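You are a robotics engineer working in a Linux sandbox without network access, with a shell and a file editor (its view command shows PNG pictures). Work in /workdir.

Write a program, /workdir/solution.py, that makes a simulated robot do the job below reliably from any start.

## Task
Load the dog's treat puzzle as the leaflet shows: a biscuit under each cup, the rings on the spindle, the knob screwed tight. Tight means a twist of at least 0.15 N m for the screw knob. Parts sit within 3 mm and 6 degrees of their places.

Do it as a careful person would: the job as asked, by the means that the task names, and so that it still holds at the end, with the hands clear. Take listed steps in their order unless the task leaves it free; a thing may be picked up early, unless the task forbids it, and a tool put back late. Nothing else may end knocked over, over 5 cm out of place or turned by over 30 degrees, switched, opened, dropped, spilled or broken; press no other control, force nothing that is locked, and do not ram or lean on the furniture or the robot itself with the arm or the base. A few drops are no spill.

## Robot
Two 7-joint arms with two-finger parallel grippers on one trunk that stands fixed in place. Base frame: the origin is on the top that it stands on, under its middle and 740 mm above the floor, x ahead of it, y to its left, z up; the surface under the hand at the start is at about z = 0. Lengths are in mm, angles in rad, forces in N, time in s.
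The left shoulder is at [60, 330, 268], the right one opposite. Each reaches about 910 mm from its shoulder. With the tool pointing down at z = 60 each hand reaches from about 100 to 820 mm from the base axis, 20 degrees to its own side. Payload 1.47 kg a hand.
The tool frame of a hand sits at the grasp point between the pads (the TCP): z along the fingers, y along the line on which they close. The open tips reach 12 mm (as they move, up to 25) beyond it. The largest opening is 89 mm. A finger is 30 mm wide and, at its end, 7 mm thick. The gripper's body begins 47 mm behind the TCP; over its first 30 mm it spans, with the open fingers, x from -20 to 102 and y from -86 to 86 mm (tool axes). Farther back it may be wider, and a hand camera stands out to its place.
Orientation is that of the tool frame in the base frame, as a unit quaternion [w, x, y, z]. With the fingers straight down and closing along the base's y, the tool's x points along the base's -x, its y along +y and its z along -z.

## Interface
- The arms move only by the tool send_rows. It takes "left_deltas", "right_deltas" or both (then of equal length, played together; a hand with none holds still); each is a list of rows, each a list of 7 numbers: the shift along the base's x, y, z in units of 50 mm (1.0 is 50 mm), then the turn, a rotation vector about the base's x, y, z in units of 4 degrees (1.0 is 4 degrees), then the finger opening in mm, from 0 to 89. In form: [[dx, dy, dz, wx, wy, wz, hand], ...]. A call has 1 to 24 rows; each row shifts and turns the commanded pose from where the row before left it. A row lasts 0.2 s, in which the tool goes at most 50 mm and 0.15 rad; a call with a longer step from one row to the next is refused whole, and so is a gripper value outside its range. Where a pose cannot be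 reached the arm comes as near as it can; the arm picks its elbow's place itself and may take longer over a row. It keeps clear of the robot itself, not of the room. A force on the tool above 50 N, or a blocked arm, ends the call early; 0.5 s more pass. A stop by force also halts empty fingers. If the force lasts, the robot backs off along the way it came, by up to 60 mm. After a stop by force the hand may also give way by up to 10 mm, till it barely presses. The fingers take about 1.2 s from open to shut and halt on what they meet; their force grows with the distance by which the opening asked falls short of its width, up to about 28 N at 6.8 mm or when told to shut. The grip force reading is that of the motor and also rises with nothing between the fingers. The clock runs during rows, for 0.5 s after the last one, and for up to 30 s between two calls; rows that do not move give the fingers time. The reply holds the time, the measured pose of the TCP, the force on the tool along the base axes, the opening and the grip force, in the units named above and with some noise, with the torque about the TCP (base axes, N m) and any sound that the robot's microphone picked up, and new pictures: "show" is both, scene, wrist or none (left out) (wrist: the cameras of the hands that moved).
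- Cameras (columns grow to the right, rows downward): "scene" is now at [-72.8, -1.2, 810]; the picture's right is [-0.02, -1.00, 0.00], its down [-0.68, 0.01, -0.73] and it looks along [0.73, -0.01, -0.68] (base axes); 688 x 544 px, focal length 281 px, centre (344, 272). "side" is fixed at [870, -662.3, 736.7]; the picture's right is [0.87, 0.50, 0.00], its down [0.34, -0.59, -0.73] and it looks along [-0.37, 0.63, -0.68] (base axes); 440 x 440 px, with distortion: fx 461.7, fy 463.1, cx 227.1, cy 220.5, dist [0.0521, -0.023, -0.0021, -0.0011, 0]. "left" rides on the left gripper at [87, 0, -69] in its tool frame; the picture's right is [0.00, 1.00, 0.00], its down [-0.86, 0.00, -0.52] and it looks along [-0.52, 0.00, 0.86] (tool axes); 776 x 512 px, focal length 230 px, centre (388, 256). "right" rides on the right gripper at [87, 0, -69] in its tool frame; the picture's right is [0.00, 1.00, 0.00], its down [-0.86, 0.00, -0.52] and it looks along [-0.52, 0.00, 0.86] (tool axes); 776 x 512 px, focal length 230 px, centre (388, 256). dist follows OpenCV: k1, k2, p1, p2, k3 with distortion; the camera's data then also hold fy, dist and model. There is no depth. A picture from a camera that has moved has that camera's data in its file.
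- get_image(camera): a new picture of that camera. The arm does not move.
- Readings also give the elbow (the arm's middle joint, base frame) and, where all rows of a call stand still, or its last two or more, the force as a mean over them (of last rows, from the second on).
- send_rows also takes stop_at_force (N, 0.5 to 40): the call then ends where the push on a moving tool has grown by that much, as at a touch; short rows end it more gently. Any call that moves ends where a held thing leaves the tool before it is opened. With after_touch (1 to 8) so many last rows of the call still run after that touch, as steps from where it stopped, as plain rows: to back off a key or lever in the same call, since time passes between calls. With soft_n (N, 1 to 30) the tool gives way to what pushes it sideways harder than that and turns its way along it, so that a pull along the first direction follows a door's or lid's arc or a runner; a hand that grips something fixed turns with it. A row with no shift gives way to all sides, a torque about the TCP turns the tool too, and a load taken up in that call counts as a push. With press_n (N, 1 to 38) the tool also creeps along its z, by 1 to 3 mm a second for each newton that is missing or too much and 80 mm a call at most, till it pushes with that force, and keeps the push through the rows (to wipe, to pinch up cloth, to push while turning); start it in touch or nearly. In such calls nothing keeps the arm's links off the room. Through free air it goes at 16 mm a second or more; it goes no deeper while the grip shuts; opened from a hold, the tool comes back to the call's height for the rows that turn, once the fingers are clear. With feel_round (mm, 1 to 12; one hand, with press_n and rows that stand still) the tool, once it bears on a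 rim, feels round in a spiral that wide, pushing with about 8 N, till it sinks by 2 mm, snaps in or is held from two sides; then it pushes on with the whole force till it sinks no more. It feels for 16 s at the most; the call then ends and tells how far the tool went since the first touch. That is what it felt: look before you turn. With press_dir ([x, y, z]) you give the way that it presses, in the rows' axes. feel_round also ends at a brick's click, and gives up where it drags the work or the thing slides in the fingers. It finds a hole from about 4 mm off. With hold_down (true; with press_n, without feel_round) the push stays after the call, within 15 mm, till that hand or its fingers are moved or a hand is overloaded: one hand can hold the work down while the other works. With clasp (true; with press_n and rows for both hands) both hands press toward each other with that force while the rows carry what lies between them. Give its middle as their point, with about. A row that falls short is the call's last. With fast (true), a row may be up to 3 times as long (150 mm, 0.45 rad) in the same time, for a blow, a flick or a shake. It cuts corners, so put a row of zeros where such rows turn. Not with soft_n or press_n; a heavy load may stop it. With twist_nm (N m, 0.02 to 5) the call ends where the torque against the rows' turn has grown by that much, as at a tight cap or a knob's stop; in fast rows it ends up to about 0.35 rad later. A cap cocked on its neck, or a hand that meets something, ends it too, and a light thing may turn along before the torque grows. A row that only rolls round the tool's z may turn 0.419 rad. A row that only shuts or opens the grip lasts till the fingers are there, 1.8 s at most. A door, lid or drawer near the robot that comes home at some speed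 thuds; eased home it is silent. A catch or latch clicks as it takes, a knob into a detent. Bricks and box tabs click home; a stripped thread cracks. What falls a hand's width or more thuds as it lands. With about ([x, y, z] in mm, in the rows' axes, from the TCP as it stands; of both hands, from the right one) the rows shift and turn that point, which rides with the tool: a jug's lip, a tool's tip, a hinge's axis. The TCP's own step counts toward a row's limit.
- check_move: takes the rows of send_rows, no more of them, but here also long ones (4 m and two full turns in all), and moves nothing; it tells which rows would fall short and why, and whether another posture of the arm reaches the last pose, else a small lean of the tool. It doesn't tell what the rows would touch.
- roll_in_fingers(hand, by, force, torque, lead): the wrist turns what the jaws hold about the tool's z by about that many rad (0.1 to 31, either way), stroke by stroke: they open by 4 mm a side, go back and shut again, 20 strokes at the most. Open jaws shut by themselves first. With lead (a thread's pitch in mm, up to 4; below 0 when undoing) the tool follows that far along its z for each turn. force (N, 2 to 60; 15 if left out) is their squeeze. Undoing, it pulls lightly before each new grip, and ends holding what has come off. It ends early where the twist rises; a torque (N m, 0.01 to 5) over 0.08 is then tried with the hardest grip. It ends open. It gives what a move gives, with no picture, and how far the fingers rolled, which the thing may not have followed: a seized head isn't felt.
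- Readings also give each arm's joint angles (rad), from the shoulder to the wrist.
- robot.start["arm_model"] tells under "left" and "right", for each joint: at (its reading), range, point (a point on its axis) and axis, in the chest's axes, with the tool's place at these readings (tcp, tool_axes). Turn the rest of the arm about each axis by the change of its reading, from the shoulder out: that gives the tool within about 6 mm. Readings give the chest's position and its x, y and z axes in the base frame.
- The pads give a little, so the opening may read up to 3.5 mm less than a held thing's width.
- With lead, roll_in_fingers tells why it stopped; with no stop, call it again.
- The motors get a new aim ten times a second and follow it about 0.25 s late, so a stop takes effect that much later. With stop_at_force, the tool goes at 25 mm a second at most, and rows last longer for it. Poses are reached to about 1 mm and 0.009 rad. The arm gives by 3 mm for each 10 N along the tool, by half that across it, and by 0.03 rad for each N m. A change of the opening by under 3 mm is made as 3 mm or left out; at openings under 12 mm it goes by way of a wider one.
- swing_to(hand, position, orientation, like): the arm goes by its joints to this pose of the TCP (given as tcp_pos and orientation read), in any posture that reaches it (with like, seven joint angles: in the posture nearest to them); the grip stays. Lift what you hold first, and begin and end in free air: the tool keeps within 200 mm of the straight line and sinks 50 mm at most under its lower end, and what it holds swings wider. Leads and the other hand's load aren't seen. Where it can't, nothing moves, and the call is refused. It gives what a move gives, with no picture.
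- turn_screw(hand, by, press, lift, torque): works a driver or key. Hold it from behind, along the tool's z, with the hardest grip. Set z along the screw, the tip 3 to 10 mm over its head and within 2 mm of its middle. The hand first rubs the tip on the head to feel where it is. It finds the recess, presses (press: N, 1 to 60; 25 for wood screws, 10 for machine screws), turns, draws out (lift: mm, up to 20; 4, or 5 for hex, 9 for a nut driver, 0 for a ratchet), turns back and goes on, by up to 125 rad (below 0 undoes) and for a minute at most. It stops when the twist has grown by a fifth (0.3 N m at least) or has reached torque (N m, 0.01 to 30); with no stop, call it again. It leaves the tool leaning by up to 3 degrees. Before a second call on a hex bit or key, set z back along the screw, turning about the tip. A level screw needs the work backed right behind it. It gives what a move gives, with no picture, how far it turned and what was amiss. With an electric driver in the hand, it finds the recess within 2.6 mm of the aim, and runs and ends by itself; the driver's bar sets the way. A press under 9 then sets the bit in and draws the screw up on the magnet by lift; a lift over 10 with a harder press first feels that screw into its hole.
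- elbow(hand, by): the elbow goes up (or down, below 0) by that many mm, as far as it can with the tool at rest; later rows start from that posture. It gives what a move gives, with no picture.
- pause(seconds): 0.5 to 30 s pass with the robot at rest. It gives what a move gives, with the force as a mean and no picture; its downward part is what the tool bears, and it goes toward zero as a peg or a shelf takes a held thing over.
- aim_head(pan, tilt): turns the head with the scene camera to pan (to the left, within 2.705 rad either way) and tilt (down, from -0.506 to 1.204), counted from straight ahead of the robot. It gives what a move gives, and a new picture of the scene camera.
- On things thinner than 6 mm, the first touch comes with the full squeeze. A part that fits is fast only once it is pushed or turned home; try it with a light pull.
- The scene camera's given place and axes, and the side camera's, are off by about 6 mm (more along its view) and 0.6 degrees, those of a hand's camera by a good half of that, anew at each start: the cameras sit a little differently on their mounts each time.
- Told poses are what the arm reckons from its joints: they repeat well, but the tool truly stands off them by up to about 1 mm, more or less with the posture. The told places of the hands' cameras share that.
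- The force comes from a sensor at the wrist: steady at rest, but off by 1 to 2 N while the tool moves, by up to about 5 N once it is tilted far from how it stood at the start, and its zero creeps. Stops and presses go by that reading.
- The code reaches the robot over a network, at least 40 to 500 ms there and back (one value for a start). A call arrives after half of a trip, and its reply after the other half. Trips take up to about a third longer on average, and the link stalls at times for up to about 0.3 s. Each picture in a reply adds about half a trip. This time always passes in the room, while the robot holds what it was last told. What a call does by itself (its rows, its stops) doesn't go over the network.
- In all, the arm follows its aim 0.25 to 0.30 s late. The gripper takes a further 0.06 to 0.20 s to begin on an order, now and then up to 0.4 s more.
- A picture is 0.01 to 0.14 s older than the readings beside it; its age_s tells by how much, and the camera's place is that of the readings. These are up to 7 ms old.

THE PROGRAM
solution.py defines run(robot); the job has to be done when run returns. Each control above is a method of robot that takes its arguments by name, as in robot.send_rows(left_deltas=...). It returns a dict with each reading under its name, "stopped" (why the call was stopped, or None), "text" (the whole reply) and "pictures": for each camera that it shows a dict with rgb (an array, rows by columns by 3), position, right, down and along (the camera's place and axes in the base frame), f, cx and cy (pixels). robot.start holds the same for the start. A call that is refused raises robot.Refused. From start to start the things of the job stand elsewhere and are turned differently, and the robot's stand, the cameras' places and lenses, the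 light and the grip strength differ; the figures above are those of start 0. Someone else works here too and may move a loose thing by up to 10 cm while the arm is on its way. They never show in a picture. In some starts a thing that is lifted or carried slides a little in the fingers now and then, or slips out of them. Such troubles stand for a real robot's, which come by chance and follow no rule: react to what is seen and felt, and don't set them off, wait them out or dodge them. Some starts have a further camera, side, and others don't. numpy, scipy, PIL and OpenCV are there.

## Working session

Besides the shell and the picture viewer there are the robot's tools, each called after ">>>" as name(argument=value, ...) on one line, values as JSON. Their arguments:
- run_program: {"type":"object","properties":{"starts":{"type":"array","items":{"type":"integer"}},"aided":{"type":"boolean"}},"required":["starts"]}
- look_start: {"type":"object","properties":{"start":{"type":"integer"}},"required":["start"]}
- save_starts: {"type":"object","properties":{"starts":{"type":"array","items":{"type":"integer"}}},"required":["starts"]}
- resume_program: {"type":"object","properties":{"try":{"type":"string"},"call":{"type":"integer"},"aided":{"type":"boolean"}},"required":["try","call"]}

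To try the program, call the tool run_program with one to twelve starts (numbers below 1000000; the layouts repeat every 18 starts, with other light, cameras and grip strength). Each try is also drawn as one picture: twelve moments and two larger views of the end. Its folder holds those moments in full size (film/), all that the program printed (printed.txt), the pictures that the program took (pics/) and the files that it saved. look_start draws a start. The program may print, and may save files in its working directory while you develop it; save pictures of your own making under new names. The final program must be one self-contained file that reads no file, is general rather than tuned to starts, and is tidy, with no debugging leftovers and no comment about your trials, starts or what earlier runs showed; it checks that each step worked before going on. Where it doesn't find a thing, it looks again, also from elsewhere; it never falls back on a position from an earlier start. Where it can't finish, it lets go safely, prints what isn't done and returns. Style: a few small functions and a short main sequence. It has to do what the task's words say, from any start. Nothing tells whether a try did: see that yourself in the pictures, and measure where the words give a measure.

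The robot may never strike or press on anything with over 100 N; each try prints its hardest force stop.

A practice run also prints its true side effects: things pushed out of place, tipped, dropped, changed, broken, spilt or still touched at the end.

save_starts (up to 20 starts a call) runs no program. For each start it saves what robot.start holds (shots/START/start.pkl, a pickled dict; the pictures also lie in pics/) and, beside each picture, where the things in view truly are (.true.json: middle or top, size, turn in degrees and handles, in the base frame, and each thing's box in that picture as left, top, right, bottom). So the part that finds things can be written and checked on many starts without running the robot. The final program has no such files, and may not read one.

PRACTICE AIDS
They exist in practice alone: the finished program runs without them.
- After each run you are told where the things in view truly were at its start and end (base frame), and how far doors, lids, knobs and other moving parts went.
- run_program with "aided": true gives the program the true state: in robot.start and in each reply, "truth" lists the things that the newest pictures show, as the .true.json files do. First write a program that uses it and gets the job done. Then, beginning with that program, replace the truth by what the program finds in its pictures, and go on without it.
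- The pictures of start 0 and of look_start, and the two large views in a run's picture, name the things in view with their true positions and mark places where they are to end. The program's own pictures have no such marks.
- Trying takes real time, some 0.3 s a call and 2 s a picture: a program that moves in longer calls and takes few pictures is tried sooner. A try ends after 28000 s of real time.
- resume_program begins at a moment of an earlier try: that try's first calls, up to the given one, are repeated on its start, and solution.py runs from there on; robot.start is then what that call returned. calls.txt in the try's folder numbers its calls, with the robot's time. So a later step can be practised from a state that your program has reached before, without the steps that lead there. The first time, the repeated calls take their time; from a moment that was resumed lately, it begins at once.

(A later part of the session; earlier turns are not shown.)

```bash
cd /workdir && sed -n 1,520p solution.py
```

```text
"""Loads the dog's treat puzzle in the order of its leaflet.

Every part is found by fitting its shape to the pictures of the hand cameras,
set down under force control, and looked at again before the next step begins.
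Poses are 4 x 4 matrices in the base frame; lengths are in mm, angles in rad.
"""
from collections import Counter, namedtuple
from contextlib import suppress
from dataclasses import dataclass
from functools import lru_cache
from operator import itemgetter

import cv2
import numpy as np
from numpy import pi, radians
from numpy.linalg import inv, norm
from scipy.optimize import least_squares
from scipy.spatial.transform import Rotation


class Trouble(Exception):
    """A step did not work."""


first = itemgetter(0)


# ---------------------------------------------------------------- poses

def pose(shift=(0, 0, 0), turn=(0, 0, 0)):
    T = np.eye(4)
    T[:3, :3] = Rotation.from_rotvec(turn).as_matrix()
    T[:3, 3] = shift
    return T


def nudged(T, shift=(0, 0, 0), turn=(0, 0, 0)):
    """T, turned about its own origin and shifted, both in the base's axes."""
    moved = pose(turn=turn) @ T
    moved[:3, 3] = T[:3, 3] + shift
    return moved


def between(A, B):
    """The shift and the turn that nudge A to B."""
    turn = Rotation.from_matrix(B[:3, :3] @ A[:3, :3].T).as_rotvec()
    return B[:3, 3] - A[:3, 3], turn


def apply(T, points):
    return np.asarray(points) @ T[:3, :3].T + T[:3, 3]


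def tilt(T):
    return np.arccos(np.clip(T[2, 2], -1, 1))


def upright(T):
    """T, turned the shortest way till its z points up."""
    return nudged(T, turn=unit(np.cross(T[:3, 2], (0, 0, 1))) * tilt(T))


def unit(v):
    return v / (norm(v, axis=-1, keepdims=True) + 1e-9)


def wrap(angle, period=2 * pi):
    return (angle + period / 2) % period - period / 2


def grid(*axes):
    return np.stack(np.meshgrid(*axes), -1).reshape(-1, len(axes)).astype(float)


def span(half, step):
    return np.arange(-half, half + step / 2, step)


# ---------------------------------------------------------------- the puzzle

# An upright prism or cone, round if it has no sides. r0 and r1 are its inner
# radius at the foot and at the top; its bore widens upward by flare. A square
# one becomes an oblong by long, which is added to both its ends along x.
Solid = namedtuple("Solid", "colour z0 z1 r0 r1 bore flare sides phase x y long",
                   defaults=(0, 0, 0, 0, 0, 0, 0))
Seat = namedtuple("Seat", "sides phase x y")
# width: between the jaws; hold: the height of the finger tips on the part; leeway: how
# much higher they may be. A treat is soft, and the same either way up.
Kind = namedtuple("Kind", "shape height width hold treat leeway", defaults=(0, 0, False, 4))

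BOARD_TOP, SPINDLE_FOOT, SPINDLE_TOP = 20.6, 26.5, 91.1
SEATS = {"red": Seat(0, 0, -98, 42), "yellow": Seat(4, 0, 98, 42),
         "green": Seat(6, pi / 6, -98, -42), "blue": Seat(5, -pi / 2, 98, -42)}


def seat_shape(colour):
    seat = SEATS[colour]
    return (Solid(colour, BOARD_TOP, BOARD_TOP + 8, 24.25, 24.25, 20.2, 1.7, *seat),
            Solid(colour, BOARD_TOP, BOARD_TOP + 5, 14.6, 14.6, 11.6, 1.0, 0, 0, seat.x, seat.y))


def cup_shape(colour):
    return (Solid(colour, 0, 27.9, 19.4, 19.4, 0, 0, *SEATS[colour][:2]),
            Solid(colour, 27.9, 47.9, 7.3, 8.8))


KINDS = {
    "board": Kind(sum(map(seat_shape, SEATS), ()) + (
        Solid(None, BOARD_TOP, SPINDLE_FOOT, 17.8, 17.8),
        Solid(None, SPINDLE_FOOT, SPINDLE_TOP, 6, 6)), SPINDLE_TOP),
    "parts tray": Kind((Solid(None, 13, 13.5, 84.6, 84.6, 82, sides=4, long=55),), 14),
    "treat tray": Kind((Solid(None, 13, 13.5, 84.6, 84.6, 82, sides=4, long=35),), 14),
    "marrow biscuit": Kind((Solid("tan", 0.8, 18.8, 10, 10), Solid(None, 18.8, 19.6, 9, 8.6),
                            Solid("brown", 19.6, 19.8, 5.4, 5.4)), 20, 20, 10.5, True),
    "ring biscuit": Kind((Solid("brown", 0.2, 11.5, 21, 21, 8.6),), 12, 42, 2, True),
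    "chew ring": Kind((Solid("purple", 0, 11.9, 24.55, 24.55, 6.6),), 12, 49.2, 2, True),
    "screw knob": Kind((Solid("orange", 0, 17.2, 17.6, 17.8),
                        Solid("orange", 17.2, 23.9, 16, 15)), 28, 36, 3, leeway=9),
    **{f"{colour} cup": Kind(cup_shape(colour), 48, 20, 31) for colour in SEATS},
}

# The range of hue, in degrees, and the least saturation of each colour.
COLOURS = {"red": (-14, 12, 0.4), "brown": (12, 29, 0.33), "orange": (14, 37, 0.5),
           "tan": (12, 41, 0.27), "yellow": (35, 62, 0.58), "green": (95, 148, 0.36),
           "blue": (205, 236, 0.38), "purple": (244, 290, 0.27)}


@dataclass(eq=False)
class Thing:
    kind: str
    T: np.ndarray

    @property
    def shape(self):
        return KINDS[self.kind].shape

    @property
    def middle(self):
        return apply(self.T, (0, 0, KINDS[self.kind].height / 2))

    @property
    def lies(self):
        return tilt(self.T) > radians(40)

    @property
    def points(self):
        return apply(self.T, np.vstack([points for points, _ in rims(self.shape)]))

    @property
    def foot(self):
        """The point under the middle that is level with the lowest one."""
        return np.r_[self.middle[:2], self.points[:, 2].min()]

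    def turned(self, turn):
        """The pose after a turn about the middle."""
        return pose(self.middle, turn) @ pose(-self.middle) @ self.T

    def flipped(self):
        """The thing end for end, with its body where it was."""
        return Thing(self.kind, self.T @ pose((0, 0, self.shape[0].z1), (0, pi, 0)))


def contains(solid, points, margin=0.1):
    x, y = points[..., 0] - solid.x, points[..., 1] - solid.y
    r = np.hypot(x, y)
    if solid.sides:
        r *= np.cos(wrap(np.arctan2(y, x) - solid.phase, 2 * pi / solid.sides))
    z = points[..., 2]
    up = (z - solid.z0) / (solid.z1 - solid.z0)
    inner = solid.bore + solid.flare * up + margin if solid.bore else -1
    return ((z > solid.z0 + margin) & (z < solid.z1 - margin)
            & (r > inner) & (r < solid.r0 + (solid.r1 - solid.r0) * up - margin))


def level(angles):
    return np.stack([np.cos(angles), np.sin(angles), np.zeros_like(angles)], -1)


def rim(solid, radius, z, pitch):
    """Points along one level edge of a solid, and the edge's direction there."""
    if solid.sides:
        half = pi / solid.sides
        count = max(1, int(2 * radius * np.tan(half) / pitch))
        angles = solid.phase + np.repeat(np.arange(solid.sides), count) * 2 * half
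        along = np.tile(np.linspace(-1, 1, count + 2)[1:-1], solid.sides) * np.tan(half)
    else:
        angles = np.linspace(0, 2 * pi, max(6, int(2 * pi * radius / pitch)), endpoint=False)
        along = 0 * angles
    ways = level(angles + pi / 2)
    points = (level(angles) + along[:, None] * ways) * (radius + solid.long, radius, 0)
    return points + (solid.x, solid.y, z), ways


@lru_cache(None)
def rims(shape):
    found = []
    for s in shape:
        circles = [(s.r0, s.z0), (s.r1, s.z1), (s.bore, s.z0), (s.bore + s.flare, s.z1)]
        found += [rim(s, r, z, 6 if s.long else 2) for r, z in circles if r]
    return found


def flanks(solid, eye):
    """Points along a solid's upright edges, or along its outline as seen from eye."""
    axis = np.array([solid.x, solid.y, 0])
    if solid.sides:
        half = pi / solid.sides
        outs = level(solid.phase + (2 * np.arange(solid.sides) + 1) * half) / np.cos(half)
    else:
        x, y, z = eye - axis
        radius = solid.r0 + (solid.r1 - solid.r0) * (z - solid.z0) / (solid.z1 - solid.z0)
        spread = np.arccos(np.clip(radius / (np.hypot(x, y) + 1e-9), -1, 1))
        outs = level(np.arctan2(y, x) + np.array([spread, -spread]))
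    up = np.linspace(0, 1, int((solid.z1 - solid.z0) / 2) + 2)[1:-1, None]
    for out in outs:
        foot = axis + solid.r0 * out + (0, 0, solid.z0)
        rise = (solid.r1 - solid.r0) * out + (0, 0, solid.z1 - solid.z0)
        yield foot + up * rise, np.ones_like(up) * unit(rise)


def edges(shape, eye):
    found = rims(shape) + [edge for solid in shape for edge in flanks(solid, eye)]
    return np.vstack([p for p, _ in found]), np.vstack([w for _, w in found])


@lru_cache(None)
def flesh(shape):
    """Points well inside the shape, by the colour that they show."""
    points = {}
    for s in shape:
        if s.colour:
            radius = (s.r0 + s.bore + s.flare / 2) / 2 if s.bore else 0.6 * s.r0
            ups = (0.2, 0.8) if s.z1 - s.z0 > 15 else (0.6,)
            for up in ups:
                points.setdefault(s.colour, []).append(
                    rim(s, radius, s.z0 + up * (s.z1 - s.z0), 14)[0])
    return {colour: np.vstack(p) for colour, p in points.items()}


# ---------------------------------------------------------------- the gripper

MOUNT = pose((86.6, 0, -68.6), (0, -0.5436, 0)) @ pose(turn=(0, 0, pi / 2))


def tip(opening):
    """How far the finger tips reach beyond the TCP: they swing on 55 mm links."""
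    return np.sqrt(55 ** 2 - (opening / 2 - 9) ** 2) - 30


def finger_boxes(opening):
    """Low and high corners, in the tool frame, of boxes round the fingers."""
    end, y = tip(opening), opening / 2
    boxes = [((-19, -y - 30, -60), (19, y + 30, end - 37))]
    for thick, back in ((7, 0), (14, 14)):
        boxes += [((-15, y, end - 37), (15, y + thick, end - back)),
                  ((-15, -y - thick, end - 37), (15, -y, end - back))]
    return np.array(boxes, float)


# ---------------------------------------------------------------- seeing

LIKELY, SURE = 0.45, 0.57       # grades of likeness between a picture and a thing


def lookup(image, pixels):
    """The image's values at an array of pixels; zero outside of it."""
    flat = pixels.reshape(-1, 2).astype(np.float32)
    rows = np.resize(flat, (len(flat) // 4096 + 1, min(4096, len(flat) + 1), 2))
    values = cv2.remap(image, rows, None, cv2.INTER_LINEAR)
    channels = image.shape[2:]
    return values.reshape(-1, *channels)[:len(flat)].reshape(*pixels.shape[:-1], *channels)


def colour_maps(rgb):
    hsv = cv2.cvtColor(cv2.GaussianBlur(rgb.astype(np.float32) / 255, (0, 0), 1), cv2.COLOR_RGB2HSV)
    maps = {}
    for colour, (low, high, least) in COLOURS.items():
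        off = np.abs(wrap(hsv[..., 0] - (low + high) / 2, 360)) - (high - low) / 2
        match = np.clip(0.5 - off / 4, 0, 1) * np.clip(0.5 + (hsv[..., 1] - least) / 0.12, 0, 1)
        maps[colour] = cv2.GaussianBlur(match.astype(np.float32), (0, 0), 1)
    return maps


def gradients(rgb):
    """Colour slopes in linear light, where blur does not move an edge."""
    light = cv2.GaussianBlur((rgb.astype(np.float32) / 255) ** 2.2, (0, 0), 0.6)
    around = cv2.GaussianBlur(light.mean(2), (0, 0), 6)[..., None] + 0.01
    gain = 0.2 / around ** 0.6
    return cv2.Scharr(light, -1, 1, 0) * gain, cv2.Scharr(light, -1, 0, 1) * gain


class View:
    """A picture of a hand camera, ready for matching shapes."""

    def __init__(self, picture, opening, camera_error):
        self.told = pose(picture["position"])
        axes = np.array([picture["right"], picture["down"], picture["along"]]).T
        self.told[:3, :3] = Rotation.from_matrix(axes).as_matrix()
        self.camera = self.told @ camera_error
        self.tool = self.told @ inv(MOUNT)
        self.opening = opening
        self.f = picture["f"]
        self.centre = np.array([picture["cx"], picture["cy"]]) - 0.5
        self.colours = colour_maps(picture["rgb"])
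        self.grey = picture["rgb"].mean(2).astype(np.float32) + 1
        self.gx, self.gy = gradients(picture["rgb"])
        self.ridges = [self.ridge_map(k * pi / 8) for k in range(8)]

    def ridge_map(self, angle):
        """Where there is an edge across this direction, give or take a pixel."""
        along, across = (self.gx * np.float32(np.cos(a)) + self.gy * np.float32(np.sin(a))
                         for a in (angle, angle + pi / 2))
        strength = np.clip(norm(along, axis=2) - 0.7 * norm(across, axis=2), 0, 1)
        return cv2.GaussianBlur(cv2.dilate(strength, np.ones((3, 3))), (0, 0), 1)

    def project(self, points, camera=None):
        seen = apply(inv(self.camera if camera is None else camera), points)
        return self.f * seen[..., :2] / np.maximum(seen[..., 2:], 1) + self.centre

    def sees(self, points, things=()):
        """Which points lie in the picture, hidden by neither the hand nor the things."""
        eye = self.camera[:3, 3]
        pixels = self.project(points)
        clear = ((pixels > 4) & (pixels < self.centre * (2, 1.58) - 4)).all(1)
        start, end = apply(inv(self.tool), eye), apply(inv(self.tool), points)
        for low, high in finger_boxes(self.opening):
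            a, b = ((corner - start) / (end - start + 1e-9) for corner in (low - 0.8, high + 0.8))
            clear &= np.minimum(a, b).max(1) > np.minimum(np.maximum(a, b).min(1), 1)
        for thing in things:
            local = apply(inv(thing.T), points)
            rays = unit(apply(inv(thing.T), eye) - local)
            for s in thing.shape:
                size = np.hypot(1.25 * max(s.r0, s.r1), (s.z1 - s.z0) / 2)
                gap = (s.x, s.y, (s.z0 + s.z1) / 2) - local
                ahead = (gap * rays).sum(1)
                near = np.flatnonzero(clear & (norm(gap - ahead[:, None] * rays, axis=1) < size))
                steps = np.maximum(ahead[near, None] - size, 0.5) + np.arange(0, 2 * size, 0.9)
                marched = local[near, None] + steps[..., None] * rays[near, None]
                clear[near[contains(s, marched).any(1)]] = False
        return clear

    def outline(self, thing, others=()):
        """The thing's visible edge points, and the edges' normals in the picture."""
        points, ways = edges(thing.shape, apply(inv(thing.T), self.camera[:3, 3]))
        ahead, points = apply(thing.T, points + 0.1 * ways), apply(thing.T, points)
        shown = self.sees(points, [thing, *others])
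        ways = unit(self.project(ahead[shown]) - self.project(points[shown]))
        return points[shown], ways[:, ::-1] * (-1, 1)

    def nearest_edges(self, pixels, normals, reach):
        """How far along each normal the picture's edge lies, and its strength."""
        steps = span(reach + 0.5, 0.5)
        slope = 0
        for aside in (-1, 0, 1):
            line = pixels + aside * normals[:, ::-1] * (1, -1)
            line = line[:, None] + steps[:, None] * normals[:, None]
            slope = slope + (lookup(self.gx, line) * normals[:, None, :1]
                             + lookup(self.gy, line) * normals[:, None, 1:]) / 3
        slope = norm(slope, axis=2)
        before, here, after = slope[:, :-2], slope[:, 1:-1], slope[:, 2:]
        peaks = ((here >= before) & (here > after)) * here * np.exp(-(steps[1:-1] / reach) ** 2)
        best = np.arange(len(pixels)), peaks.argmax(1)
        bend = np.minimum(before[best] - 2 * here[best] + after[best], -1e-6)
        offsets = steps[1:-1][best[1]] + np.clip((before[best] - after[best]) / bend / 4, -0.5, 0.5)
        return offsets, np.minimum(here[best], 1) * (peaks[best] > 0)

    def colour_match(self, thing, shifts, others=None):
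        """The share of the thing that shows its colour, for each shift of it."""
        shares = []
        for colour, points in flesh(thing.shape[:1] if thing.lies else thing.shape).items():
            points = apply(thing.T, points)
            if others is not None:
                points = points[self.sees(points, others)]
            if len(points):
                pixels = self.project(points + shifts[:, None])
                shares.append(lookup(self.colours[colour], pixels).mean(1))
        if not shares:
            return np.zeros(len(shifts))
        return np.mean(shares, 0) if thing.kind == "board" else np.min(shares, 0)

    def edge_match(self, thing, shifts, others=()):
        """The share of the thing's edges that the picture shows, for each shift of it."""
        points, normals = self.outline(thing, others)
        bins = np.round(np.arctan2(normals[:, 1], normals[:, 0]) * 8 / pi).astype(int) % 8
        pixels = self.project(points + shifts[:, None])
        total = sum(lookup(self.ridges[k], pixels[:, bins == k]).sum(1) for k in range(8))
        return total / (len(points) + 10)

    def sharpness(self, points, normals):
        """The share of these edge points that the picture shows right where they are."""
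        offsets, strength = self.nearest_edges(self.project(points), normals, 2)
        shown = np.minimum(2 * strength, 1) * np.exp(-(offsets / 1.2) ** 2)
        return shown.sum() / (len(points) + 10)

    def likeness(self, thing, others=()):
        """From 0 to 1: how well the picture bears out the thing at its exact pose."""
        colour = self.colour_match(thing, np.zeros((1, 3)), others)[0]
        return self.sharpness(*self.outline(thing, others)) * min(1, colour / 0.7)

    def shows_through(self, thing, behind):
        """How well the picture shows those edges behind the thing that it should hide."""
        points, normals = self.outline(behind)
        hidden = ~self.sees(points, [thing])
        return self.sharpness(points[hidden], normals[hidden])


def fit(views, thing, slack, others=(), axes=np.eye(3), reaches=(4, 3, 3, 2, 2, 2, 1.5, 1.5, 1.5)):
    """The thing, moved so that its edges lie on those of the pictures.

    slack is how far it may well be from its pose: three shifts and three turns
    in degrees, along the given axes.
    """
    basis = np.kron(np.eye(2), axes)
    prior = basis @ np.diag(1 / np.r_[slack[:3], radians(slack[3:])] ** 2) @ basis.T
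    fitted = Thing(thing.kind, thing.T)
    for reach in reaches:
        normal, pull = prior.copy(), prior @ np.concatenate(between(fitted.T, thing.T))
        for view in views:
            points, normals = view.outline(fitted, others)
            pixels = view.project(points)
            offsets, strength = view.nearest_edges(pixels, normals, reach)
            slopes = np.stack([((view.project(points + 0.01 * e) - pixels) * normals).sum(1) * 100
                               for e in np.eye(3)], 1)
            slopes = np.hstack([slopes, np.cross(points - fitted.T[:3, 3], slopes)])
            weights = (strength / (1 + (offsets / (0.45 * reach)) ** 2)) ** 2
            normal += slopes.T @ (slopes * weights[:, None])
            pull += slopes.T @ (offsets * weights)
        change = 1.3 * np.linalg.solve(normal, pull)
        fitted.T = nudged(fitted.T, change[:3], change[3:])
    return fitted


def grade(views, part, others):
    """The part's likeness in these views. It counts against it if the board shows through."""
    board = next(thing for thing in others if thing.kind == "board")
    through = np.mean([view.shows_through(part, board) for view in views])
    likeness = np.mean([view.likeness(part, others) for view in views])
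    return likeness * np.clip((0.56 - through) / 0.15, 0, 1)


def best_apart(scored, count):
    """The things with the highest scores, no two of them in the same place."""
    best = []
    for _, thing in sorted(scored, key=first, reverse=True):
        if len(best) < count and all(norm(thing.middle - b.middle) > 18 for b in best):
            best.append(thing)
    return best


def candidates(views, kind, poses, shifts, others=(), count=1):
    """The best matches of a kind among all these poses, each under all these shifts."""
    colours = [np.min([view.colour_match(Thing(kind, T), shifts) for view in views], 0)
               for T in poses]
    least = max(0.1, 0.6 * np.max(colours))
    scored = []
    for T, colour in zip(poses, colours):
        likely = np.flatnonzero(colour > least)
        patches = np.round(shifts[likely] / 50)
        for patch in np.unique(patches, axis=0):
            among = likely[(patches == patch).all(1)]
            middle = shifts[among].mean(0)
            score = colour[among] * sum(view.edge_match(
                Thing(kind, nudged(T, middle)), shifts[among] - middle, others) for view in views)
            scored.append((score.max(), Thing(kind, nudged(T, shifts[among[score.argmax()]]))))
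    return best_apart(scored, count)


def search_board(view, around, heights=(0,)):
    """The best guess, if there is any, at the board's pose near a point."""
    turns = [pose((*around[:2], 0), (0, 0, yaw)) for yaw in np.arange(0, 2 * pi, radians(4))]
    for rough in candidates([view], "board", turns, grid(span(200, 5), span(200, 5), [0])):
        turns = [nudged(rough.T, turn=(0, 0, yaw)) for yaw in radians(span(3, 1))]
        yield from candidates([view], "board", turns, grid(span(6, 1), span(6, 1), heights))


def match_rim(view, tray, turn, shift, steps):
    """The tray, moved within these bounds onto the bright line of its rim, and how well it fits."""
    wall = tray.shape[0]
    crest = rim(wall, (wall.r0 + wall.bore) / 2, wall.z1, 10)[0]
    lines = cv2.GaussianBlur(view.grey, (0, 0), 0.7) / cv2.GaussianBlur(view.grey, (0, 0), 2) - 1
    lines = cv2.dilate(np.clip(lines / 0.08, 0, 1), np.ones((1 + 2 * int(shift / steps / 2),) * 2))
    poses = [nudged(tray.T, turn=(0, 0, yaw)) for yaw in radians(span(turn, min(2, turn / 6)))]
    shifts = grid(span(shift, shift / steps), span(shift, shift / steps), [0])
    scores = np.array([lookup(lines, view.project(apply(T, crest) + shifts[:, None])).mean(1)
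                       - 0.02 * norm(shifts, axis=1) / shift for T in poses])
    best = np.unravel_index(scores.argmax(), scores.shape)
    return Thing(tray.kind, nudged(poses[best[0]], shifts[best[1]])), scores[best]


def track_tray(view, tray):
    """The tray with its pose made exact, if the picture shows enough of it."""
    moved, score = match_rim(view, tray, 3, 7, 10)
    return moved if score > 0.4 else tray


def search_tray(view, kind, around):
    """The tray that lies near a point, or None."""
    tray, score = match_rim(view, Thing(kind, pose(around)), 90, 120, 30)
    return track_tray(view, tray) if score > 0.5 else None


# ---------------------------------------------------------------- the hands

DOWN = pose(turn=(0, pi, 0))
CLEAR = 120             # what is higher than this passes over everything on the top
NEAREST = 370           # a searching hand keeps this far out, away from the leaflet
POSTURE = [-0.2, -0.3, 0, 2.3, 0, 1.1, -0.6]    # the joint angles of either arm, parked
LIGHT_GRIP = 5.2        # N: it dents no biscuit and leaves a chew ring round


def tool_pose(position, yaw, pitch=0):
    """Fingers down; at yaw 0 the camera is on the robot's side, and pitch leans them its way."""
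    return pose(position, (0, 0, yaw)) @ DOWN @ pose(turn=(0, pitch, 0))


class Hand:
    def __init__(self, robot, side):
        self.robot, self.side = robot, side
        self.sign = 1 if side == "left" else -1
        self.shoulder = np.array([60, 330 * self.sign, 268])
```

```bash
cd /workdir && sed -n 520,1000p solution.py
```

```text
        self.shoulder = np.array([60, 330 * self.sign, 268])
        self.home = tool_pose((430, 420 * self.sign, 230), self.sign * radians(160))
        self.camera_error = np.eye(4)
        self.opening = 89
        self.held = None        # the held part, with its pose in the tool frame
        self.source = None      # the pose that it was taken from
        self.gripped = 0        # the width that it should have
        self.offset = 0         # from the told TCP to the one that the last picture implies
        self.read(robot.start)

    def read(self, reply):
        w, x, y, z = reply[f"{self.side}_orientation"]
        self.tool = pose(np.add(reply[f"{self.side}_tcp_pos"], self.offset),
                         Rotation.from_quat((x, y, z, w)).as_rotvec())
        self.width = reply[f"{self.side}_width"]
        self.squeeze = reply[f"{self.side}_grasp_force"]
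        self.twist = reply[f"{self.side}_moment"][2]
        self.joints = np.array(reply[f"{self.side}_joint angles"])
        self.reply = reply
        return reply

    def send(self, steps, **options):
        """Plays (shift, turn) steps; tells whether they were stopped."""
        rows = [np.r_[np.divide(shift, 50), np.degrees(turn) / 4, self.opening].tolist()
                for shift, turn in steps]
        for n in range(0, len(rows), 24):
            deltas = {f"{self.side}_deltas": rows[n:n + 24]}
            self.read(self.robot.send_rows(**deltas, **options))
            if self.held and not self.grips():
                raise Trouble(f"the {self.held.kind} has slipped out")
            if self.reply["stopped"]:
                return True
        return False

    def rest(self, rows=1, **options):
        self.send([(np.zeros(3), np.zeros(3))] * rows, **options)

    def look(self):
        self.rest(show="wrist")
        view = View(self.reply["pictures"][self.side], self.width, self.camera_error)
        self.offset += between(self.tool, view.tool)[0]
        self.tool = view.tool
        return view

    def set_opening(self, opening):
        self.opening = float(np.clip(opening, 0, 89))
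        self.rest()

    def yaw(self, tool):
        """The tool's yaw, counted within the range of this hand's wrist."""
        middle = self.sign * radians(150)
        return middle + wrap(np.arctan2(-tool[0, 1], tool[1, 1]) - middle)

    def outward(self, point):
        """The yaw that puts the camera on the side away from the shoulder."""
        x, y = point[:2] - self.shoulder[:2]
        return self.sign * np.clip(pi + self.sign * np.arctan2(y, x), radians(110), radians(200))

    def reaches(self, tool):
        """Whether the arm gets there with ease, and without leaning toward the leaflet."""
        axis = tool[:3, 2]
        flange = tool[:3, 3] - 247 * axis
        inward = self.shoulder - flange
        wrist = flange + 76 * unit(inward - (inward @ axis) * axis)
        return (200 < norm(wrist - self.shoulder) < 600 and self.sign * tool[1, 3] > -250
                and flange[0] > min(NEAREST - 40, tool[0, 3] - 20)
                and radians(55) < self.sign * self.yaw(tool) < radians(255))

    def steps(self, start, goal, stride):
        swing = self.yaw(goal) - self.yaw(start)
        shift, lean = between(start, nudged(goal, turn=(0, 0, -swing)))
        count = int(max(norm(shift) / stride, (abs(swing) + norm(lean)) / 0.14)) + 1
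        way = [nudged(nudged(start, k * shift, k * lean), turn=(0, 0, k * swing))
               for k in np.linspace(0, 1, count + 1)]
        return [between(a, b) for a, b in zip(way, way[1:])]

    def move(self, *goals):
        way = zip((self.tool, *goals), goals)
        if self.send([step for start, goal in way for step in self.steps(start, goal, 40)]):
            raise Trouble(f"the {self.side} arm was stopped: {self.reply['stopped']}")
        if norm(between(self.tool, goals[-1])[0]) > 8:
            raise Trouble(f"the {self.side} arm fell short")

    def feel(self, goal, stride=1.2):
        """Goes slowly toward the goal; tells how far short of it a touch came, if any."""
        force = 3 if stride < 2 else 4
        touched = self.send(self.steps(self.tool, goal, stride), stop_at_force=force)
        return norm(between(self.tool, goal)[0]) if touched else 0

    def carried(self, tool=None):
        return Thing(self.held.kind, (self.tool if tool is None else tool) @ self.held.T)

    def raised(self, tool, clear=CLEAR):
        """The pose, lifted till the fingers and their load are above a height."""
        lowest = apply(tool, [(-15, 0, 25), (15, 0, 25)])[:, 2].min()
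        if self.held:
            lowest = min(lowest, self.carried(tool).foot[2])
        return nudged(tool, (0, 0, max(0, clear - lowest)))

    def travel(self, goal, clear=CLEAR):
        """Up, and across to above the goal."""
        self.move(self.raised(self.tool, clear), self.raised(goal, clear))
        self.lift_elbow()

    def lift_elbow(self):
        """A high elbow keeps the arm off the leaflet and its joints off their limits."""
        if abs(self.joints[2]) > 0.7:
            self.read(self.robot.elbow(hand=self.side, by=200))

    def swing_home(self):
        """Parks the arm in its working posture: elbow up, and every joint far from its limits."""
        x, y, z, w = Rotation.from_matrix(self.home[:3, :3]).as_quat().tolist()
        with suppress(self.robot.Refused):
            self.read(self.robot.swing_to(hand=self.side, position=self.home[:3, 3].tolist(),
                                          orientation=[w, x, y, z], like=POSTURE))

    def unwind(self):
        """Swings the shoulder back if it has turned over, since it then cannot reach across."""
        if abs(self.joints[0]) > 2:
            self.park()
            self.swing_home()

    def viewpoint(self, point, height):
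        """The pose for looking down on a point, leaning only as much as the reach needs."""
        yaw = self.outward(np.asarray(point))
        for pitch in radians((0, 15, 30)):
            x, y, _ = point + (height * (1.3 * pitch - 0.8) + 120) * level(np.array(yaw))
            tool = tool_pose((max(x, NEAREST), y, height), yaw, pitch)
            if self.reaches(tool):
                break
        return tool

    def park(self):
        if norm(between(self.tool, self.home)[0]) > 5:
            self.travel(self.home)

    def grip(self, width, soft=False):
        """Shuts firmly on a hard part, and with just a few newtons on a soft one."""
        self.gripped = width
        if not soft:
            return self.set_opening(width - 10)
        asked = width - 2.6
        for attempt in range(4):
            if attempt:
                asked += np.clip((self.squeeze - LIGHT_GRIP) / 3, -1.2, 1.2)
                self.set_opening(asked + 7)
            self.set_opening(asked)
            self.rest()
            if abs(self.squeeze - LIGHT_GRIP) < 1.8:
                return

    def grips(self):
        return self.squeeze > 1.2 and abs(self.width - self.gripped) < 7

    def set_down(self, goal):
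        """Carries the held part to the goal, and lowers it till it bears."""
        self.travel(goal)
        if not self.feel(nudged(goal, (0, 0, 12)), 4):
            self.feel(nudged(goal, (0, 0, -3)))

    def let_go(self, spare=12):
        """Opens a little and rises."""
        self.held = None
        self.set_opening(max(self.width, self.opening) + spare)
        self.move(self.raised(self.tool))


def reconcile(views, boards):
    """The camera's error and the board that best explain where each view shows the board."""
    landmarks = grid((-98, 98), (-42, 42), (BOARD_TOP, 60))
    seen = [view.project(apply(board.T, landmarks)) for view, board in zip(views, boards)]

    def unpack(x):
        return pose(x[:3], x[3:6]), pose((x[6], x[7], 0), (0, 0, x[8]))

    def misfit(x):
        error, T = unpack(x)
        return np.concatenate([x[:3] / 6, x[3:6] / 0.012] + [
            (view.project(apply(T, landmarks), view.told @ error) - pixels).ravel()
            for view, pixels in zip(views, seen)])

    T = boards[-1].T
    guess = np.r_[np.zeros(6), T[:2, 3], np.arctan2(T[1, 0], T[0, 0])]
    solved = least_squares(misfit, guess, x_scale="jac", loss="soft_l1", f_scale=0.5)
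    error, T = unpack(solved.x)
    return error, Thing("board", T)


def calibrate(hand, around):
    """Finds the board, and from several views of it the camera's true place on the hand."""
    views, boards = [], []
    for yaw, height in ((70, 190), (130, 145), (190, 190), (240, 145)):
        hand.travel(tool_pose((*around[:2], height), hand.sign * radians(yaw)))
        view = hand.look()
        for rough in search_board(view, around, span(10, 2)):
            board = fit([view], rough, (10, 10, 10, 1, 1, 3))
            if view.likeness(board) > LIKELY:
                around = board.T[:3, 3]
                views.append(view)
                boards.append(board)
    if len(views) < 3:
        raise Trouble("the puzzle board is not to be seen")
    for _ in range(3):
        hand.camera_error, board = reconcile(views, boards)
        for view in views:
            view.camera = view.told @ hand.camera_error
        boards = [fit([view], board, (3, 3, 3, 0.5, 0.5, 1)) for view in views]
    if min(view.likeness(board) for view in views) < LIKELY:
        raise Trouble("the puzzle board has moved between the views")
    return board


# ---------------------------------------------------------------- the work top

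# place: the foot of the part in the board's frame; mouth: the height where it
# enters; proud: how far above its place it may stay till it is screwed down.
Step = namedtuple("Step", "kind place mouth proud", defaults=(0,))
BISCUITS = [Step("marrow biscuit", (s.x, s.y, BOARD_TOP), BOARD_TOP + 5) for s in SEATS.values()]
CUPS = [Step(f"{c} cup", (s.x, s.y, BOARD_TOP), BOARD_TOP + 8) for c, s in SEATS.items()]
RINGS = [Step(kind, (0, 0, SPINDLE_FOOT + 12 * n), SPINDLE_TOP)
         for n, kind in enumerate(("ring biscuit", "chew ring") * 2)]
KNOB = Step("screw knob", (0, 0, SPINDLE_FOOT + 48), SPINDLE_TOP, 9)
LEAFLET = [*BISCUITS, *CUPS, *RINGS, KNOB]

# Where the cameras are pointed in a search.
BOARD_LOOKOUTS = [(500, -50, 0), (500, 80, 0), (500, -180, 0)]
LOOKOUTS = {"parts tray": (520, 260, 0), "treat tray": (520, -360, 0)}
ELSEWHERE = [(x, y, 0) for x in (450, 650) for y in (-50, -330, 230)]

SAME_TILT = (3, 3, 3, 0.1, 0.1, 6)      # the slack of a fit that does not tip the part
LEANS = [radians(angle) * way for angle in (10, 20) for way in level(np.arange(8) * pi / 4)]


def symmetry(kind):
    """The turn after which a part looks the same, or 0 for a round one."""
    sides = KINDS[kind].shape[0].sides
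    return 2 * pi / sides if sides else 0


def standing_poses(kind):
    yaws = np.arange(0, symmetry(kind), radians(9)) if symmetry(kind) else [0]
    return [pose(turn=(0, 0, yaw)) for yaw in yaws]


def fallen_poses(kind):
    """The ways in which a part may lean or lie, each with its foot at the origin."""
    leans = (30, 60, 90) if KINDS[kind].treat else (30, 60, 90, 115, 180)
    face_down = pose(turn=(0, 0, -KINDS[kind].shape[0].phase))
    poses = [pose(turn=(0, 0, yaw)) @ pose(turn=(0, lean, 0)) @ face_down
             for yaw, lean in radians(grid(np.arange(0, 360, 15), leans))]
    return [nudged(T, -Thing(kind, T).foot) for T in poses]


def locate(views, guess, others, rise):
    """The likeness and the pose of the best match near the guess, or up to rise above it."""
    def graded(rough):
        part = fit(views, rough, (3, 3, 3, 3, 3, 6), others)
        return grade(views, part, others), part

    def search(poses, aside):
        shifts = grid(span(aside, 2), span(aside, 2), np.arange(-4, rise + 2, 2))
        found.extend(map(graded, candidates(views, guess.kind, poses, shifts, others)))

    def best():
        return max(found, key=lambda match: match[0] + 0.04 * match[1].T[2, 2])

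    found = [graded(guess)]
    if best()[0] < SURE:
        search([guess.T] + [guess.turned(lean) for lean in LEANS], 6)
    if best()[0] < SURE or tilt(best()[1].T) > radians(6):
        search([nudged(T, guess.foot) for T in standing_poses(guess.kind)], 12)
    if best()[0] < SURE:
        search([nudged(T, guess.foot) for T in fallen_poses(guess.kind)], 12)
    if best()[0] < SURE or best()[1].lies:
        found.append(graded(best()[1].flipped()))
    likeness, part = best()
    if KINDS[part.kind].treat and tilt(part.T) > radians(120):
        part = part.flipped()
    return likeness, part


class Bench:
    """What is known of the things on the top, and the two hands that work there."""

    def __init__(self, robot):
        self.hands = Hand(robot, "left"), Hand(robot, "right")
        self.hand = self.hands[0]
        self.board = None
        self.trays, self.loose, self.done = [], [], []
        self.bumps = []         # points where the fingers met something unseen
        self.tight = False

    def use(self, hand):
        """Makes this hand the working one, with the other out of its way."""
        for other in self.hands:
            if other is not hand:
                other.park()
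        self.hand = hand
        return hand

    def use_nearest(self, point):
        return self.use(self.hands[int(point[1] < 0)])

    def look_down_on(self, point, height):
        """A view from straight above, by the working hand if it gets there."""
        hand = self.hand
        if not hand.reaches(hand.viewpoint(point, height)):
            hand = self.use_nearest(point)
        hand.travel(hand.viewpoint(point, height))
        return hand.look()

    def look_twice(self, point, aside=(0, 45, 0)):
        """Two close views, from either side of a point."""
        sides = sorted((point + aside, point - aside), key=lambda p: -abs(p[1]))
        return [self.look_down_on(side, 150) for side in sides]

    def placed(self, step):
        return Thing(step.kind, self.board.T @ pose(step.place))

    def fixed(self):
        """The board, and the parts that are in their places on it."""
        return [self.board] + [self.placed(step) for step in self.done]

    def on_board(self, part):
        """The board and its load, without this part."""
        return [t for t in self.fixed() if t is self.board or norm(t.middle - part.middle) > 10]

    def around(self, part):
        """Everything that may hide some of this part."""
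        return self.on_board(part) + [t for t in self.loose if norm(t.middle - part.middle) > 18]

    def floor(self, points):
        """The height of what lies under these points: the board, a tray or the top."""
        heights = np.zeros(len(points))
        for thing in [*self.trays, self.board]:
            half, top = (150, BOARD_TOP) if thing is self.board else (85 + thing.shape[0].long, 4)
            heights[(np.abs(apply(inv(thing.T), points)[:, :2]) < (half, 85)).all(1)] = top
        return heights

    def obstacles(self, part):
        """Points on everything but this part."""
        points = [apply(self.board.T, grid(span(150, 6), span(84, 6), [BOARD_TOP]))]
        for thing in self.fixed() + self.trays + self.loose:
            if thing is not part:
                points.append(apply(thing.T, edges(thing.shape, np.array([1e3, 0, 0]))[0]))
        points = np.vstack(points + self.bumps)
        away = norm(points[:, :2] - part.middle[:2], axis=1)
        return points[away > KINDS[part.kind].width / 2 - 3]

    def beside(self, part):
        """The points of those obstacles that a hand on this part could meet."""
        points = self.obstacles(part)
        near = norm(points - part.middle, axis=1) < 160
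        return points[near & (points[:, 2] > part.foot[2] + 1)]

    def track_board(self, views, steps=(), held=()):
        """Brings the board's pose up to date. These steps' parts may be on it already."""
        def refined(guess):
            T = nudged(upright(guess.T), (0, 0, -guess.T[2, 3]))
            others = [*held, *(Thing(s.kind, T @ pose(s.place)) for s in (*self.done, *steps))]
            board = fit(views, Thing("board", T), (3, 3, 0.7, 0.15, 0.15, 2), others)
            return views[0].likeness(board, others), board

        if len(views[0].outline(self.board, [*held, *self.fixed()[1:]])[0]) < 130:
            return              # the hand hides too much of it to tell
        found = [refined(self.board)]
        if found[0][0] < SURE:
            found += map(refined, search_board(views[0], self.board.middle))
        likeness, board = max(found, key=first)
        if likeness < LIKELY - 0.05:
            raise Trouble("the puzzle board is not where it was")
        self.board = board

    def note(self, part):
        """Makes this the first of the loose parts, in place of what was thought to be there."""
        self.forget(part)
        self.loose.insert(0, part)

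    def forget(self, part):
        self.loose = [t for t in self.loose if norm((t.middle - part.middle)[:2]) > 15]

    def release(self):
        """Lets go, and notes the part as standing under the hand."""
        part = Thing(self.hand.held.kind, upright(self.hand.carried().T))
        part.T[:3, 3] = self.hand.carried().foot
        part.T[2, 3] = self.floor(part.T[None, :3, 3])[0]
        self.loose.insert(0, part)
        self.hand.let_go(9)

    def inspect(self, guess, views, others, rise=10):
        """The part that the views show near the guess, or None. In doubt it adds two more."""
        likeness, part = locate(views, guess, others, rise)
        if likeness < SURE:
            views += self.look_twice(guess.middle, (45, 0, 0))
            likeness, part = locate(views, guess, others, rise)
        return part if likeness > LIKELY else None

    def scan(self, view, kind, around, poses):
        """What looks like a part not yet known, in one of these poses, with its likeness."""
        spots = grid(span(210, 3), span(210, 3), [0]) + (*around[:2], 0)
        spots = spots[spots[:, 0] > NEAREST - 40]
        spots[:, 2] = self.floor(spots)
        fixed = self.fixed()
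        for rough in candidates([view], kind, poses, spots, fixed, 12):
            part = fit([view], rough, (3, 3, 2, 0.1, 0.1, 6), fixed)
            likeness = grade([view], part, fixed)
            new = all(norm(part.middle - t.middle) > 16 for t in fixed + self.loose)
            if new and likeness > 0.3:
                yield likeness, part

    def find_board(self, around):
        """Looks for the board near a point, and calibrates the working hand's camera on it."""
        self.board = calibrate(self.hand, around)
        return self.board

    def take_stock(self, tray):
        """Notes a tray, and those of its parts that are plain to see."""
        lookout = LOOKOUTS[tray]
        view = self.look_down_on(lookout, 200)
        self.trays += filter(None, [search_tray(view, tray, lookout)])
        for kind, count in Counter(step.kind for step in LEAFLET).items():
            if ("biscuit" in kind) == (tray == "treat tray"):
                found = sorted(self.scan(view, kind, lookout, standing_poses(kind)), key=first)
                for likeness, part in found[-count:]:
                    if likeness > SURE:
                        self.note(part)

    def search(self, kind, around):
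        """The few likeliest guesses at a part that has strayed from a point.

        The second view shows what the fingers hide in the first.
        """
        views = [self.look_down_on(np.subtract(around, (back, 0, 0)), 200) for back in (0, 90)]
        found = [(likeness - norm((part.middle - around)[:2]) / 800, part)
                 for view in views for poses in (standing_poses(kind), fallen_poses(kind))
                 for likeness, part in self.scan(view, kind, around, poses)]
        return best_apart(found, 4)

    def guesses(self, kind):
        """Where a part may be: as last seen, then near there, then anywhere on the top."""
        for part in [t for t in self.loose if t.kind == kind]:
            yield part
            yield from self.search(kind, part.middle)
        for lookout in (*LOOKOUTS.values(), *ELSEWHERE):
            yield from self.search(kind, lookout)

    def find(self, kind):
        """A loose part of this kind, freshly seen from several sides, and these views."""
        for guess in self.guesses(kind):
            self.loose = [t for t in self.loose if t is not guess]
            self.use_nearest(guess.middle)
            views, others = self.look_twice(guess.middle), self.around(guess)
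            part = self.inspect(guess, views, others)
            if part and all(norm(part.middle - t.middle) > 9 for t in self.fixed()[1:]):
                if tilt(part.T) < radians(6):
                    part = fit(views, Thing(kind, upright(part.T)), SAME_TILT, others)
                self.note(part)
                self.trays = [track_tray(views[0], tray) if norm(tray.middle - part.middle) < 200
                              else tray for tray in self.trays]
                return part, views
        raise Trouble(f"no {kind} is to be seen")


# ---------------------------------------------------------------- picking

# aside: the tool's offset along its x; spare: how much wider than the part it
# opens; lift: how much higher than usual it grips; wall: 1 or -1 to straddle a
# ring's wall on that side, with one finger in its hole.
Grasp = namedtuple("Grasp", "yaw pitch aside spare lift wall", defaults=(0, 0, 14, 0, 0))


def hold_on(part, grasp):
    """The width between the jaws, and the point that the finger tips go down to."""
    kind, body, across = KINDS[part.kind], part.shape[0], level(grasp.yaw + pi / 2)
    point = apply(part.T, (0, 0, kind.hold))
    if grasp.wall:
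        return body.r0 - body.bore, point + grasp.wall * across * (body.r0 + body.bore) / 2
    if not part.lies:
        return kind.width, point
    point = apply(part.T, (0, 0, body.z1 / 2))
    extent = (part.points - point) @ across
```

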